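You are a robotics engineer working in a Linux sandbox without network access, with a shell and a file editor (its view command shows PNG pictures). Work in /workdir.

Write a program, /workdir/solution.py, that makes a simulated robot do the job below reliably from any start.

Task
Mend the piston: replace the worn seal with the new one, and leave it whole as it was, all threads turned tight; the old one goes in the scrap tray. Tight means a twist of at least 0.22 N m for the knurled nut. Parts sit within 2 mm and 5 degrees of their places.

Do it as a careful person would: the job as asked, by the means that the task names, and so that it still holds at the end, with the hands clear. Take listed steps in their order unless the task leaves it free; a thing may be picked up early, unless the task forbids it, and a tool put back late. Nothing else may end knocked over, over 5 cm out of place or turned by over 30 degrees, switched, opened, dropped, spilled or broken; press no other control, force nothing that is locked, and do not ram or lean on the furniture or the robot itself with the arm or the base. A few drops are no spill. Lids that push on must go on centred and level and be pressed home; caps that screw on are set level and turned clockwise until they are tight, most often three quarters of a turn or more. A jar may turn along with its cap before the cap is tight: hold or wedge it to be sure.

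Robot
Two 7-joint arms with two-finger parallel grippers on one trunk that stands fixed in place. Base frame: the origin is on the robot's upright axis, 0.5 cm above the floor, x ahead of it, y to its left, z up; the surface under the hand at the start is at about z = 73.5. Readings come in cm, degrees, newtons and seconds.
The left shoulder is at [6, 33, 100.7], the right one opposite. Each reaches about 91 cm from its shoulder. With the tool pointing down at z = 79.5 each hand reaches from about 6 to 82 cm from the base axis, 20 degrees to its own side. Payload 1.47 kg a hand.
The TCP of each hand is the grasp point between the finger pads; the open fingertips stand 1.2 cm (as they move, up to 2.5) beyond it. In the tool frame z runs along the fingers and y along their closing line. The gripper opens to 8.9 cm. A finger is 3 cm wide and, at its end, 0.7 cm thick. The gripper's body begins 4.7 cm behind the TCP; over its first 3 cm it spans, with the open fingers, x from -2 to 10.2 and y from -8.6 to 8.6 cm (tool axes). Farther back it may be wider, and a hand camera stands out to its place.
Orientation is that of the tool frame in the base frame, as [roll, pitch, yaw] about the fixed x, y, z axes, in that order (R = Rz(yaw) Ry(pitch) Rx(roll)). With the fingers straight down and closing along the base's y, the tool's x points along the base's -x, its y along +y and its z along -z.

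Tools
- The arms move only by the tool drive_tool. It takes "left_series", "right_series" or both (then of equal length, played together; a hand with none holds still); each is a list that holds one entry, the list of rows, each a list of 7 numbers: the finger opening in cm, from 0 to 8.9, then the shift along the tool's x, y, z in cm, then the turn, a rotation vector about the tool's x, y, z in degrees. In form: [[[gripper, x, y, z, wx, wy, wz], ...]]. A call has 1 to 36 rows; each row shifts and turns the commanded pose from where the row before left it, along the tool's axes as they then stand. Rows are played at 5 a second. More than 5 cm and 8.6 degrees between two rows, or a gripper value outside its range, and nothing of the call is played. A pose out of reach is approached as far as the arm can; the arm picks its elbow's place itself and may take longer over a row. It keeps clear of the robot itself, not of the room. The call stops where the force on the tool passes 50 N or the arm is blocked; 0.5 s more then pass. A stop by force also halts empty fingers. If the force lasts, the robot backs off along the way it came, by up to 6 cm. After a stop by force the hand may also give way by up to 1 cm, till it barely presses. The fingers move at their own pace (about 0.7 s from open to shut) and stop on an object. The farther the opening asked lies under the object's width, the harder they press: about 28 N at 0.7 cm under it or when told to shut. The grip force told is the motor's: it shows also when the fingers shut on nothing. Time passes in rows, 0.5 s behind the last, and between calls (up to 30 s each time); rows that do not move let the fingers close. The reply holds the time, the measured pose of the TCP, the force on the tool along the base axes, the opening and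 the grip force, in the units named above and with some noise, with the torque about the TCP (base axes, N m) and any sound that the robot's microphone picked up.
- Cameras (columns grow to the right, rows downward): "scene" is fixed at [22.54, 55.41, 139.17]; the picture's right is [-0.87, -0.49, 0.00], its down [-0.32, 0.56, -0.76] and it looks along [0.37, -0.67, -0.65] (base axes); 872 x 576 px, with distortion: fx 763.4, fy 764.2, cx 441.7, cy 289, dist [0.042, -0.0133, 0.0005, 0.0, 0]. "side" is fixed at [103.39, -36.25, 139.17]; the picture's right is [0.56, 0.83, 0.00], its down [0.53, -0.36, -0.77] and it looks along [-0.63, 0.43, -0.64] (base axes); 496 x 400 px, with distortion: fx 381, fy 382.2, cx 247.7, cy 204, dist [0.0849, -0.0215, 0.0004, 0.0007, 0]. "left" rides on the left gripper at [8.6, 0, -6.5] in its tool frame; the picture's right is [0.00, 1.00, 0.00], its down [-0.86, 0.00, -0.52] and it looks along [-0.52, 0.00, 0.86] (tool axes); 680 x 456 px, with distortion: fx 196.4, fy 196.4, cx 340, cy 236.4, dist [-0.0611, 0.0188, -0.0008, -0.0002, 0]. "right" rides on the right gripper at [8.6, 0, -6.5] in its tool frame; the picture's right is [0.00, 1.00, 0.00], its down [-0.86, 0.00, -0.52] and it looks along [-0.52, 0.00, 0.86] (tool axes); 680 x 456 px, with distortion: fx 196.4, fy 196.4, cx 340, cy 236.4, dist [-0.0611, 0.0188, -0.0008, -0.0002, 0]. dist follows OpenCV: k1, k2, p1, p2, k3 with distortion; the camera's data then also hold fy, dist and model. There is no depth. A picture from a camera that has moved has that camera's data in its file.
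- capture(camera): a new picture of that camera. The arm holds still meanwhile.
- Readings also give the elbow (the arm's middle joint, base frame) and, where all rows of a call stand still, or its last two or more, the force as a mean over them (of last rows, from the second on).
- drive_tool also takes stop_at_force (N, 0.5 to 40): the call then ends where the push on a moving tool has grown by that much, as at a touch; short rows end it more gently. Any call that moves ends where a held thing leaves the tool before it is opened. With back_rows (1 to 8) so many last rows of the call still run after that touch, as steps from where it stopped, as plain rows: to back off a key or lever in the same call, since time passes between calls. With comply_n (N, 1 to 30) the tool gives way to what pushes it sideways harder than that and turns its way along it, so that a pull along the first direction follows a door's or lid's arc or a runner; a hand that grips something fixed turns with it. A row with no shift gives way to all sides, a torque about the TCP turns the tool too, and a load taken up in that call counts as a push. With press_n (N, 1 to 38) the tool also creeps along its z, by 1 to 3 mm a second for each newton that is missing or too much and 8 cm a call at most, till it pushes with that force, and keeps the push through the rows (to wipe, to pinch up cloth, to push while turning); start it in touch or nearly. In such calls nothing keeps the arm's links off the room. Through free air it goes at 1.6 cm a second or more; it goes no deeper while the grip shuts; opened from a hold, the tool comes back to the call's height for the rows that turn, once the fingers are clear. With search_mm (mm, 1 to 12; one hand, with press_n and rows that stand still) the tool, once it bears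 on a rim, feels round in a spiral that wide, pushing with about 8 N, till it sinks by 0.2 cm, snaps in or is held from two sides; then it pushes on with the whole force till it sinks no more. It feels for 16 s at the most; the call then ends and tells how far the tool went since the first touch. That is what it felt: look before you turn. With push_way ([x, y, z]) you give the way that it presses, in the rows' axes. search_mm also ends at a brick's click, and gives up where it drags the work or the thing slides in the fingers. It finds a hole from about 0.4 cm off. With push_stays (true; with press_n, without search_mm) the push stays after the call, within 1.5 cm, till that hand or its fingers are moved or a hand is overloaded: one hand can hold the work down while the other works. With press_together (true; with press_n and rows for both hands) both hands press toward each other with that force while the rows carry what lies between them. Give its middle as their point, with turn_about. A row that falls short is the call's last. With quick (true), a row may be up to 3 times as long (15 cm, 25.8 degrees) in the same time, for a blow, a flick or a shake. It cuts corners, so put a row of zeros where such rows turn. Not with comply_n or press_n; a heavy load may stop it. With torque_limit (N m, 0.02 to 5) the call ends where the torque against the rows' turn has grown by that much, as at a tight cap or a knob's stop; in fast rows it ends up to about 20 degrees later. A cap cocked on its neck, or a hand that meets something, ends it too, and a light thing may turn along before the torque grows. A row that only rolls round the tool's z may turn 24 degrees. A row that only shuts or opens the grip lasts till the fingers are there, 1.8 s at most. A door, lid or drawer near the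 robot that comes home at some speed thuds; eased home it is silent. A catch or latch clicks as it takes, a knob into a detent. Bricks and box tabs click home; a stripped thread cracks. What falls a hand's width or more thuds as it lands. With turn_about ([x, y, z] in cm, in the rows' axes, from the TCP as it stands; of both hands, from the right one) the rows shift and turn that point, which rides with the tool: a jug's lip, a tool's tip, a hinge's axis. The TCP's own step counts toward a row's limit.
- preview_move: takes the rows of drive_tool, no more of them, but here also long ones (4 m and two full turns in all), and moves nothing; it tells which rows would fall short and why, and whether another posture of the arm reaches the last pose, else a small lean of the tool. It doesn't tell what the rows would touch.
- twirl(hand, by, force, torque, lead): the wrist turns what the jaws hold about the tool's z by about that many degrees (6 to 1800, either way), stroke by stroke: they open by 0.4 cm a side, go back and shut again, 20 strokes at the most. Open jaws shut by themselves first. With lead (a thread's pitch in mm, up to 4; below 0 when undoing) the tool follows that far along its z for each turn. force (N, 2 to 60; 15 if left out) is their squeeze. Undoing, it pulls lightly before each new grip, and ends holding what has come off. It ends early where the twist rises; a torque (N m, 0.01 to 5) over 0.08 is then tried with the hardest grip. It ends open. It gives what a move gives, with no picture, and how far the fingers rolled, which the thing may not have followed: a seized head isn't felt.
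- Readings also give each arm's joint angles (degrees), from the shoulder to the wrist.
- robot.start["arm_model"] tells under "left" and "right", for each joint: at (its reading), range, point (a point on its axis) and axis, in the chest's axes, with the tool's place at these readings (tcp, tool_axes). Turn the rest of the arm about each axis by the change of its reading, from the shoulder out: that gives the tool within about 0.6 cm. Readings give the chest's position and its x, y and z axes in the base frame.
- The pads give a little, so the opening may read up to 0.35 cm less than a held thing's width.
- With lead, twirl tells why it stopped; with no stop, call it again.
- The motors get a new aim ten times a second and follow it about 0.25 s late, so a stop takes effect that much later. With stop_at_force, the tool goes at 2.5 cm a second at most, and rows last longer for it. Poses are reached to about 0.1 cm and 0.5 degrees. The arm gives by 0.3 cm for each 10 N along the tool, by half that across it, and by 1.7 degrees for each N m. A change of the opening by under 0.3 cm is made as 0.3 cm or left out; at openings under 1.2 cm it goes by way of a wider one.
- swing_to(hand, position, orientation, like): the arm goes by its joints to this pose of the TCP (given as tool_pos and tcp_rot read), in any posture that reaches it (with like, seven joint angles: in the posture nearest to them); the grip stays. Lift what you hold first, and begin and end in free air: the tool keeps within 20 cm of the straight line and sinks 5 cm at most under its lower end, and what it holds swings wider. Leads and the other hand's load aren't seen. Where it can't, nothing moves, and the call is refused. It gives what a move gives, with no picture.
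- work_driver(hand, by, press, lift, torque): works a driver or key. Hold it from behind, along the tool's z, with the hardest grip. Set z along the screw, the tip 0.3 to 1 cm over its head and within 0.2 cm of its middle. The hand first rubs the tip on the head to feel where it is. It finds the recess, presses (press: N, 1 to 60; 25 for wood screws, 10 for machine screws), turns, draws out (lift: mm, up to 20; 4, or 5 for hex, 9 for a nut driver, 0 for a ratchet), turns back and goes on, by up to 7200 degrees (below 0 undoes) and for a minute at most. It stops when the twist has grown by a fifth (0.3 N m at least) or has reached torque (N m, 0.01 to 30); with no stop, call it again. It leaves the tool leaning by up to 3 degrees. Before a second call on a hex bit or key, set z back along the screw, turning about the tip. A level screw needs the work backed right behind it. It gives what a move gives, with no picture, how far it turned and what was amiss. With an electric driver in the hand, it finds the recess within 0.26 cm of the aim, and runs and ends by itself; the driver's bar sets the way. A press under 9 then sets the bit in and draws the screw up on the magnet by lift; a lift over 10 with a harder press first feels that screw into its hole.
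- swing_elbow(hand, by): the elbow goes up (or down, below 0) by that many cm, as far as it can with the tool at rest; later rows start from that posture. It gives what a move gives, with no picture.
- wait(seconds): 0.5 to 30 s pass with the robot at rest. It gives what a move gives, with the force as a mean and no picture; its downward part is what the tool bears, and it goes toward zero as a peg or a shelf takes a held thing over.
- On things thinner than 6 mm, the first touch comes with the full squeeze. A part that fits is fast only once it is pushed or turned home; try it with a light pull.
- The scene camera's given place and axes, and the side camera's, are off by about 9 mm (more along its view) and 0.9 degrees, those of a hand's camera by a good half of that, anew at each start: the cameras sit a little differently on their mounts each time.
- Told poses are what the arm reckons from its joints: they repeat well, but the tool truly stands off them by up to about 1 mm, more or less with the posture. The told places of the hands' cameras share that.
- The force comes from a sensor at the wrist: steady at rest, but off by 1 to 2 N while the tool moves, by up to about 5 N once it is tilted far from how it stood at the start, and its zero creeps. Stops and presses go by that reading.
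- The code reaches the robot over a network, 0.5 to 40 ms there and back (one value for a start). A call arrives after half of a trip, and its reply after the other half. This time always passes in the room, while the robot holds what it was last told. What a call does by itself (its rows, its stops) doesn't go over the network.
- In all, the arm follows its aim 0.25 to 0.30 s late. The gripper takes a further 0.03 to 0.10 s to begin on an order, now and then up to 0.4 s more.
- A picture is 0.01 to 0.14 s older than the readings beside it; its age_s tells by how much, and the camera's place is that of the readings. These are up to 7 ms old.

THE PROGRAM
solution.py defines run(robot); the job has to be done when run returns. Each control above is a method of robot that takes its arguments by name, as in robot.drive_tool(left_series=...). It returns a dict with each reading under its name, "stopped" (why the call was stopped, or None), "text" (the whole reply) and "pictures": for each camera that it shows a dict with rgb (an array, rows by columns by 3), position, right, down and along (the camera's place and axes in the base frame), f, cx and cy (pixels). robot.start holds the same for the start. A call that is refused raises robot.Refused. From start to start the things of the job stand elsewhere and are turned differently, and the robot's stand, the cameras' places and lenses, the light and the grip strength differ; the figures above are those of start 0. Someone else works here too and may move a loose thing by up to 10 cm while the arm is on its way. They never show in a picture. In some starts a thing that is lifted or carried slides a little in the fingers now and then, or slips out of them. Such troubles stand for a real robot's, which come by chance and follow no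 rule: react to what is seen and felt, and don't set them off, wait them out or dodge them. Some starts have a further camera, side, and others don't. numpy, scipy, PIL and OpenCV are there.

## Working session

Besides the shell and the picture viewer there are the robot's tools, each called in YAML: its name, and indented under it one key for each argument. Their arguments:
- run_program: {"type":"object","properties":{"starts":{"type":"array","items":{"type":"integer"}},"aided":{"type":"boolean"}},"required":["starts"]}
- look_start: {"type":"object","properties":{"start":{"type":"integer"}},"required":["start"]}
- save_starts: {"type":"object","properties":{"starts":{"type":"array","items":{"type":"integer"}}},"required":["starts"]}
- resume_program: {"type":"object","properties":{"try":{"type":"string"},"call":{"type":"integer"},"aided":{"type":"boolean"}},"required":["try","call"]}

Start 0 reads:
t: 0.0
left_tool_pos: [35.16, 17.17, 111.54]
left_tcp_rot: [179.9, -0.1, 180.0]
left_force: [0.0, 0.0, -0.1]
left_wrist_torque: [0.0, 0.0, 0.0]
left_width: 8.88
left_grip_force: 0.1
left_joint angles: [51.3, -28.8, -16.3, 118.2, -7.8, 89.7, -143.1]
left_elbow: [1.1, 41.49, 128.8]
right_tool_pos: [42.34, -18.61, 105.52]
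right_tcp_rot: [180.0, 0.0, -179.9]
right_force: [0.0, 0.2, 0.0]
right_wrist_torque: [-0.03, 0.0, 0.0]
right_width: 8.88
right_grip_force: 0.0
right_joint angles: [65.7, -22.3, -36.6, 119.6, -13.4, 78.9, -146.3]
right_elbow: [5.89, -40.89, 129.41]
chest position: [0.01, -0.01, 100.69]
chest axes: [[1.0, 0.0002, 0.0], [-0.0002, 1.0, 0.0], [0.0, 0.0, 1.0]]
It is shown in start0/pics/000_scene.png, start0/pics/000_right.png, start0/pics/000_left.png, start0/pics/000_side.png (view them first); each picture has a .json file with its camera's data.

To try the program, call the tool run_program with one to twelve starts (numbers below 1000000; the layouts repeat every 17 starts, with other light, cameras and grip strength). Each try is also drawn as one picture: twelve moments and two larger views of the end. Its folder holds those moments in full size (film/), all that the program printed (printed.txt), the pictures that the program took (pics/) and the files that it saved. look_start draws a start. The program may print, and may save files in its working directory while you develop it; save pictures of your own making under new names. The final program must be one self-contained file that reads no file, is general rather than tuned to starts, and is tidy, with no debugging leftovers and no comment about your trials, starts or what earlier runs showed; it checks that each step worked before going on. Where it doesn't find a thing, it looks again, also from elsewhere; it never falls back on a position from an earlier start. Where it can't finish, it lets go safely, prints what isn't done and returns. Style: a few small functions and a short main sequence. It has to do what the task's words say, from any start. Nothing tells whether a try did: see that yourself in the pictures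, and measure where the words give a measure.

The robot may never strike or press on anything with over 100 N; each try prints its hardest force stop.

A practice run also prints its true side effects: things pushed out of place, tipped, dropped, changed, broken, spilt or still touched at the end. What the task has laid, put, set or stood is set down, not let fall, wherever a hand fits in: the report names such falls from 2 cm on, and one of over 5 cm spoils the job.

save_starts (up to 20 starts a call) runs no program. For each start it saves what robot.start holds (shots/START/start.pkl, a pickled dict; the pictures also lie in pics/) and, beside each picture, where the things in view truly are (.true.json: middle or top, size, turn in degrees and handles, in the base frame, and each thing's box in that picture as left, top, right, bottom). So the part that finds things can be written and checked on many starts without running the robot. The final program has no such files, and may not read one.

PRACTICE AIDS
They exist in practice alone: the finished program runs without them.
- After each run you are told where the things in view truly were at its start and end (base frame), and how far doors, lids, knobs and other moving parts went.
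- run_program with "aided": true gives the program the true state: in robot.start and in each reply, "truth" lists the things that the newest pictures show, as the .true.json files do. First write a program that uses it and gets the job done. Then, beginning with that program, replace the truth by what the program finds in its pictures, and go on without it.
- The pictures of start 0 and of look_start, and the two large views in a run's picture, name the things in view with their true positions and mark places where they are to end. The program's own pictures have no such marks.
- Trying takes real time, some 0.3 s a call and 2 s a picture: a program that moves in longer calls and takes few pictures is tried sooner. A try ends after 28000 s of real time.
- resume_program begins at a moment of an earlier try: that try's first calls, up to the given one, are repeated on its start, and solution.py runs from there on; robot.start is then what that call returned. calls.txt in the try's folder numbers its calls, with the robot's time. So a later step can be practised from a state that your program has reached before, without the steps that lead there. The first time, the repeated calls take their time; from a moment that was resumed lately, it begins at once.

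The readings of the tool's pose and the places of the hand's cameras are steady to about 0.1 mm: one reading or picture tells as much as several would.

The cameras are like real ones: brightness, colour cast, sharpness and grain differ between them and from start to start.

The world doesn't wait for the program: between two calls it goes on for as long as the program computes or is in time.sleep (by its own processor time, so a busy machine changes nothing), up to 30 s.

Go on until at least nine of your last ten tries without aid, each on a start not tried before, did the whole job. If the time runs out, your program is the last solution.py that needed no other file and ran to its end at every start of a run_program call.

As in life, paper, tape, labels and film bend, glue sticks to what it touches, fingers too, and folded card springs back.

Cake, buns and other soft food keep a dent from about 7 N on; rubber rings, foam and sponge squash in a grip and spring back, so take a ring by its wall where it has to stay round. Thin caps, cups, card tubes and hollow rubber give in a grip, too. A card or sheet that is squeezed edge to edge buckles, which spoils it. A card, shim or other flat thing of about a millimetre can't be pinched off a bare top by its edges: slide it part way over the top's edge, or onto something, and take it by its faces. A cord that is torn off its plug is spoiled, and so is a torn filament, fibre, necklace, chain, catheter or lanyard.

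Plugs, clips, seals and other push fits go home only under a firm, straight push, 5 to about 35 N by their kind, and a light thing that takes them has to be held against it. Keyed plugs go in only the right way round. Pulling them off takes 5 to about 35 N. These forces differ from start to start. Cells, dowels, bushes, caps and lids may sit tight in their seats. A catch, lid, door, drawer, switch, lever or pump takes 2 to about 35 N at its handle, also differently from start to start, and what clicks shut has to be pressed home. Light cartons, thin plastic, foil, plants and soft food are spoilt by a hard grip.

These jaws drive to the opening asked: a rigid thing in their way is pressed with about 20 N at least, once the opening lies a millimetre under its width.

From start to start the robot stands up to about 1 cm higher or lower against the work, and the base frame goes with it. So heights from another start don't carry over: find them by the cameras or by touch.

```bash
cd /workdir; ls -laR . | head -50; cat start0/pics/*.json; nproc; python3 -V
```

```text
.:
total 16
drwxr-xr-x  4 agent agent 4096 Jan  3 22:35 .
drwxr-xr-x 22 root  root  4096 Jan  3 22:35 ..
drwxr-xr-x  2 agent agent 4096 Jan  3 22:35 pics
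drwxr-xr-x  3 agent agent 4096 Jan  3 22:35 start0

./pics:
total 8
drwxr-xr-x 2 agent agent 4096 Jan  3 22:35 .
drwxr-xr-x 4 agent agent 4096 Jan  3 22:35 ..

./start0:
total 12
drwxr-xr-x 3 agent agent 4096 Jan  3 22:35 .
drwxr-xr-x 4 agent agent 4096 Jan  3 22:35 ..
drwxr-xr-x 2 agent agent 4096 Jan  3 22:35 pics

./start0/pics:
total 1708
drwxr-xr-x 2 agent agent   4096 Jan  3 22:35 .
drwxr-xr-x 3 agent agent   4096 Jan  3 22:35 ..
-rw-r--r-- 1 agent agent    271 Jan  1  1970 000_left.json
-rw-r--r-- 1 agent agent 364816 Jan  1  1970 000_left.png
-rw-r--r-- 1 agent agent    274 Jan  1  1970 000_right.json
-rw-r--r-- 1 agent agent 350399 Jan  1  1970 000_right.png
-rw-r--r-- 1 agent agent    271 Jan  1  1970 000_scene.json
-rw-r--r-- 1 agent agent 708886 Jan  1  1970 000_scene.png
-rw-r--r-- 1 agent agent    274 Jan  1  1970 000_side.json
-rw-r--r-- 1 agent agent 290690 Jan  1  1970 000_side.png
{"position": [26.59, 17.19, 118.0], "right": [0.0006, 1.0, 0.0014], "down": [0.8561, -0.0013, 0.5167], "along": [0.5167, 0.001, -0.8561], "f": 196.4, "cx": 340.0, "cy": 236.4, "fy": 196.4, "dist": [-0.0611, 0.0188, -0.0008, -0.0002, 0], "model": "radial", "age_s": 0.031}{"position": [33.69, -18.63, 112.11], "right": [-0.0027, 1.0, 0.0002], "down": [0.8552, 0.0023, 0.5182], "along": [0.5182, 0.0016, -0.8552], "f": 196.4, "cx": 340.0, "cy": 236.4, "fy": 196.4, "dist": [-0.0611, 0.0188, -0.0008, -0.0002, 0], "model": "radial", "age_s": 0.035}{"position": [22.54, 55.41, 139.17], "right": [-0.8724, -0.4887, 0.0], "down": [-0.3161, 0.5643, -0.7626], "along": [0.3727, -0.6654, -0.6468], "f": 763.4, "cx": 441.7, "cy": 289.0, "fy": 764.2, "dist": [0.042, -0.0133, 0.0005, 0.0, 0], "model": "radial", "age_s": 0.058}{"position": [103.39, -36.25, 139.17], "right": [0.5629, 0.8266, 0.0], "down":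 [0.5303, -0.3611, -0.7671], "along": [-0.634, 0.4317, -0.6416], "f": 381.0, "cx": 247.7, "cy": 204.0, "fy": 382.2, "dist": [0.0849, -0.0215, 0.0004, 0.0007, 0], "model": "radial", "age_s": 0.093}2
Python 3.13.15
```

View /workdir/start0/pics/000_scene.png

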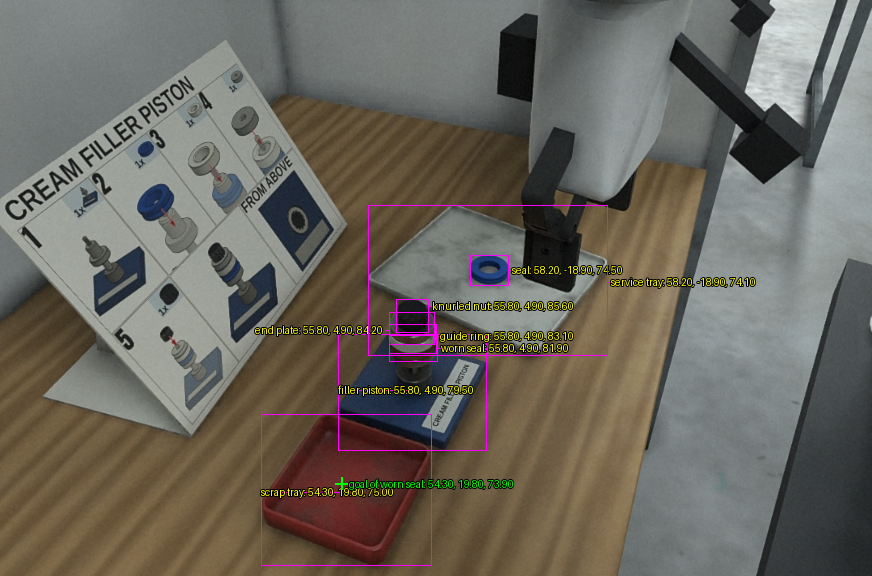

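View /workdir/start0/pics/000_right.png

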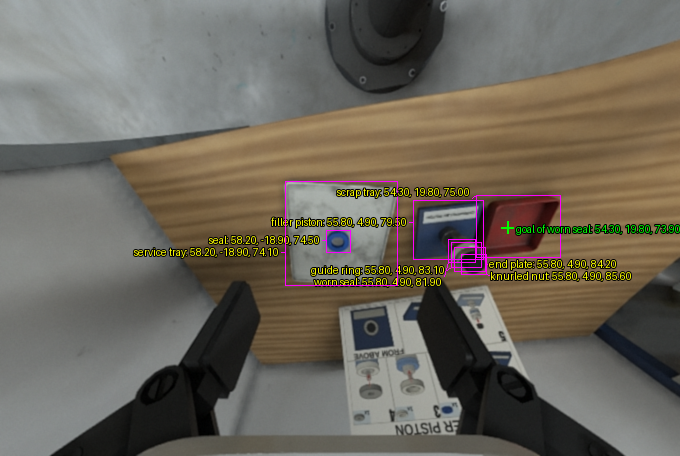

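View /workdir/start0/pics/000_left.png

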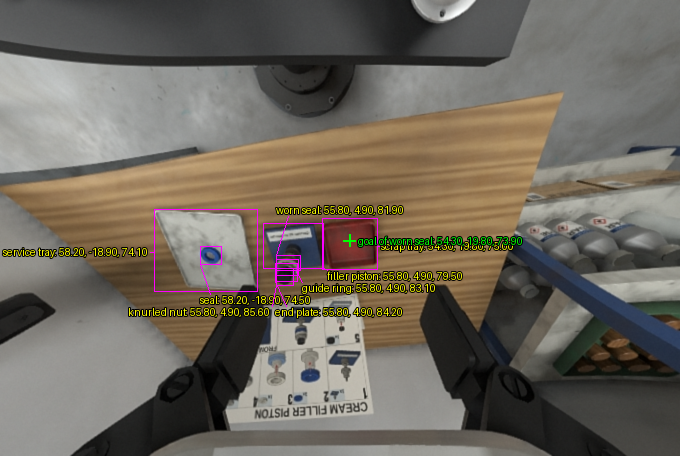

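View /workdir/start0/pics/000_side.png

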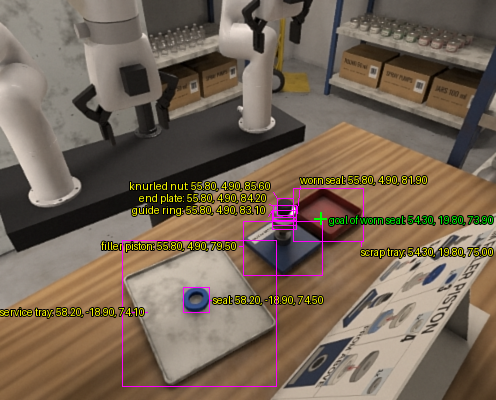

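save_starts:
  starts: [0,1,2,3,4,5,6,7,8,9,10,11,12,13,14,15,16]

```text
shots/0: start.pkl, pics/000_scene.true.json, pics/000_right.true.json, pics/000_left.true.json, pics/000_side.true.json
shots/1: start.pkl, pics/000_scene.true.json, pics/000_right.true.json, pics/000_left.true.json, pics/000_side.true.json
shots/2: start.pkl, pics/000_scene.true.json, pics/000_right.true.json, pics/000_left.true.json, pics/000_side.true.json
shots/3: start.pkl, pics/000_scene.true.json, pics/000_right.true.json, pics/000_left.true.json, pics/000_side.true.json
shots/4: start.pkl, pics/000_scene.true.json, pics/000_right.true.json, pics/000_left.true.json, pics/000_side.true.json
shots/5: start.pkl, pics/000_scene.true.json, pics/000_right.true.json, pics/000_left.true.json, pics/000_side.true.json
shots/6: start.pkl, pics/000_scene.true.json, pics/000_right.true.json, pics/000_left.true.json, pics/000_side.true.json
shots/7: start.pkl, pics/000_scene.true.json, pics/000_right.true.json, pics/000_left.true.json, pics/000_side.true.json
shots/8: start.pkl, pics/000_scene.true.json, pics/000_right.true.json, pics/000_left.true.json, pics/000_side.true.json
shots/9: start.pkl, pics/000_scene.true.json, pics/000_right.true.json, pics/000_left.true.json, pics/000_side.true.json
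shots/10: start.pkl, pics/000_scene.true.json, pics/000_right.true.json, pics/000_left.true.json, pics/000_side.true.json
shots/11: start.pkl, pics/000_scene.true.json, pics/000_right.true.json, pics/000_left.true.json, pics/000_side.true.json
shots/12: start.pkl, pics/000_scene.true.json, pics/000_right.true.json, pics/000_left.true.json, pics/000_side.true.json
shots/13: start.pkl, pics/000_scene.true.json, pics/000_right.true.json, pics/000_left.true.json, pics/000_side.true.json
shots/14: start.pkl, pics/000_scene.true.json, pics/000_right.true.json, pics/000_left.true.json, pics/000_side.true.json
shots/15: start.pkl, pics/000_scene.true.json, pics/000_right.true.json, pics/000_left.true.json, pics/000_side.true.json
shots/16: start.pkl, pics/000_scene.true.json, pics/000_right.true.json, pics/000_left.true.json, pics/000_side.true.json
```

```bash
cd /workdir; ls shots/0 shots/0/pics; cat shots/0/pics/000_scene.true.json; python3 -c "
import pickle
d=pickle.load(open('shots/0/start.pkl','rb'))
for k,v in d.items():
    if k=='pictures':
        for c,p in v.items(): print(c,{a:(b if a!='rgb' else b.shape) for a,b in p.items()})
    else: print(k,v)
"
```

```text
shots/0:
pics
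start.pkl

shots/0/pics:
000_left.json
000_left.png
000_left.true.json
000_right.json
000_right.png
000_right.true.json
000_scene.json
000_scene.png
000_scene.true.json
000_side.json
000_side.png
000_side.true.json
{"time_s": 0.0, "things": [{"name": "filler piston", "centre": [55.8, 4.9, 79.5], "size": [13.0, 13.0, 11.9], "yaw": -83.0, "tilt": 0, "foot_top_z": [73.5, 85.4], "box": [338, 334, 486, 450]}, {"name": "seal", "centre": [58.2, -18.9, 74.5], "size": [5.2, 5.2, 1.2], "yaw": -94.0, "tilt": 0, "foot_top_z": [73.9, 75.1], "box": [470, 255, 508, 285]}, {"name": "guide ring", "centre": [55.8, 4.9, 83.1], "size": [5.1, 5.1, 1.2], "yaw": -83.0, "tilt": 0, "foot_top_z": [82.5, 83.7], "box": [389, 324, 436, 353]}, {"name": "end plate", "centre": [55.8, 4.9, 84.2], "size": [4.8, 4.8, 1.0], "yaw": -83.0, "tilt": 0, "foot_top_z": [83.7, 84.7], "box": [389, 312, 434, 344]}, {"name": "knurled nut", "centre": [55.8, 4.9, 85.6], "size": [3.4, 3.4, 1.8], "yaw": -83.0, "tilt": 0, "foot_top_z": [84.7, 86.5], "box": [396, 299, 428, 332]}, {"name": "worn seal", "centre": [55.8, 4.9, 81.9], "size": [5.2, 5.2, 1.2], "yaw": -83.0, "tilt": 0, "foot_top_z": [81.3, 82.5], "box": [389, 335, 437, 361]}, {"name": "scrap tray", "top": [54.3, 19.8, 73.9], "size": [11.8, 11.8], "yaw": -83.0}, {"name": "service tray", "centre": [58.2, -18.9, 74.1], "size": [22.0, 26.0, 1.2], "yaw": -94.0, "tilt": 0, "foot_top_z": [73.5, 74.7], "box": [368, 205, 607, 355]}, {"name": "scrap tray", "centre": [54.3, 19.8, 75.0], "size": [13.0, 13.0, 3.0], "yaw": -83.0, "tilt": 0, "foot_top_z": [73.5, 76.5], "box": [261, 414, 431, 565]}]}stopped None
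text t: 0.0
left_tool_pos: [35.16, 17.17, 111.54]
left_tcp_rot: [179.9, -0.1, 180.0]
left_force: [0.0, 0.0, -0.1]
left_wrist_torque: [0.0, 0.0, 0.0]
left_width: 8.88
left_grip_force: 0.1
left_joint angles: [51.3, -28.8, -16.3, 118.2, -7.8, 89.7, -143.1]
left_elbow: [1.1, 41.49, 128.8]
right_tool_pos: [42.34, -18.61, 105.52]
right_tcp_rot: [180.0, 0.0, -179.9]
right_force: [0.0, 0.2, 0.0]
right_wrist_torque: [-0.03, 0.0, 0.0]
right_width: 8.88
right_grip_force: 0.0
right_joint angles: [65.7, -22.3, -36.6, 119.6, -13.4, 78.9, -146.3]
right_elbow: [5.89, -40.89, 129.41]
chest position: [0.01, -0.01, 100.69]
chest axes: [[1.0, 0.0002, 0.0], [-0.0002, 1.0, 0.0], [0.0, 0.0, 1.0]]
t 0.0
left_tool_pos [35.16, 17.17, 111.54]
left_tcp_rot [179.9, -0.1, 180.0]
left_force [0.0, 0.0, -0.1]
left_wrist_torque [0.0, 0.0, 0.0]
left_width 8.88
left_grip_force 0.1
left_joint angles [51.3, -28.8, -16.3, 118.2, -7.8, 89.7, -143.1]
left_elbow [1.1, 41.49, 128.8]
right_tool_pos [42.34, -18.61, 105.52]
right_tcp_rot [180.0, 0.0, -179.9]
right_force [0.0, 0.2, 0.0]
right_wrist_torque [-0.03, 0.0, 0.0]
right_width 8.88
right_grip_force 0.0
right_joint angles [65.7, -22.3, -36.6, 119.6, -13.4, 78.9, -146.3]
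right_elbow [5.89, -40.89, 129.41]
chest position [0.01, -0.01, 100.69]
chest axes [[1.0, 0.0002, 0.0], [-0.0002, 1.0, 0.0], [0.0, 0.0, 1.0]]
scene {'position': array([ 22.54,  55.41, 139.17]), 'right': array([-0.8724, -0.4887,  0.    ]), 'down': array([-0.3161,  0.5643, -0.7626]), 'along': array([ 0.3727, -0.6654, -0.6468]), 'f': 763.4, 'cx': 441.7, 'cy': 289.0, 'fy': 764.2, 'dist': array([ 0.042 , -0.0133,  0.0005,  0.    ,  0.    ]), 'model': 'radial', 'age_s': 0.058, 'rgb': (576, 872, 3)}
right {'position': array([ 33.69, -18.63, 112.11]), 'right': array([-2.7e-03,  1.0e+00,  2.0e-04]), 'down': array([0.8552, 0.0023, 0.5182]), 'along': array([ 0.5182,  0.0016, -0.8552]), 'f': 196.4, 'cx': 340.0, 'cy': 236.4, 'fy': 196.4, 'dist': array([-0.0611,  0.0188, -0.0008, -0.0002,  0.    ]), 'model': 'radial', 'age_s': 0.035, 'rgb': (456, 680, 3)}
left {'position': array([ 26.59,  17.19, 118.  ]), 'right': array([6.0e-04, 1.0e+00, 1.4e-03]), 'down': array([ 0.8561, -0.0013,  0.5167]), 'along': array([ 0.5167,  0.001 , -0.8561]), 'f': 196.4, 'cx': 340.0, 'cy': 236.4, 'fy': 196.4, 'dist': array([-0.0611,  0.0188, -0.0008, -0.0002,  0.    ]), 'model': 'radial', 'age_s': 0.031, 'rgb': (456, 680, 3)}
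side {'position': array([103.39, -36.25, 139.17]), 'right': array([0.5629, 0.8266, 0.    ]), 'down': array([ 0.5303, -0.3611, -0.7671]), 'along': array([-0.634 ,  0.4317, -0.6416]), 'f': 381.0, 'cx': 247.7, 'cy': 204.0, 'fy': 382.2, 'dist': array([ 0.0849, -0.0215,  0.0004,  0.0007,  0.    ]), 'model': 'radial', 'age_s': 0.093, 'rgb': (400, 496, 3)}
arm_model {'left': {'at': [51.26, -28.8, -16.3, 118.23, -7.77, 89.69, -143.12], 'range': [[-175.0, 175.0], [-116.0, 118.0], [-175.0, 175.0], [-3.0, 181.0], [-175.0, 175.0], [-95.0, 178.0], [-175.0, 175.0]], 'point': [[6.0, 33.0, 0.0], [6.0, 33.0, 0.0], [-2.83, 44.01, 25.68], [1.08, 41.49, 28.1], [29.13, 21.71, 35.54], [29.13, 21.71, 35.54], [35.19, 17.15, 25.82]], 'axis': [[0.0, 0.0, -1.0], [0.78, 0.6258, 0.0], [0.3015, -0.3757, -0.8763], [0.5947, 0.7925, -0.1352], [-0.7993, 0.6009, 0.0071], [0.601, 0.7993, -0.0001], [0.0014, -0.0009, 1.0]], 'slides': [False, False, False, False, False, False, False], 'tcp': [35.17, 17.17, 10.84], 'tool_axes': [[-1.0, 0.001, 0.0014], [0.001, 1.0, 0.0009], [-0.0014, 0.0009, -1.0]]}, 'right': {'at': [65.72, -22.3, -36.6, 119.65, -13.36, 78.87, -146.29], 'range': [[-175.0, 175.0], [-116.0, 118.0], [-175.0, 175.0], [-3.0, 181.0], [-175.0, 175.0], [-95.0, 178.0], [-175.0, 175.0]], 'point': [[6.0, -33.0, 0.0], [6.0, -33.0, 0.0], [1.43, -43.13, 27.11], [5.89, -40.87, 28.71], [36.0, -22.83, 29.5], [36.0, -22.83, 29.5], [42.32, -18.6, 19.8]], 'axis': [[0.0, 0.0, 1.0], [-0.9115, 0.4112, 0.0], [-0.156, -0.3459, 0.9252], [-0.5049, 0.833, 0.2263], [0.815, 0.5464, -0.1929], [-0.5569, 0.8306, -0.0005], [0.0004, -0.0003, -1.0]], 'slides': [False, False, False, False, False, False, False], 'tcp': [42.32, -18.6, 4.82], 'tool_axes': [[-1.0, -0.0024, -0.0003], [-0.0024, 1.0, -0.0003], [0.0004, -0.0003, -1.0]]}}
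```

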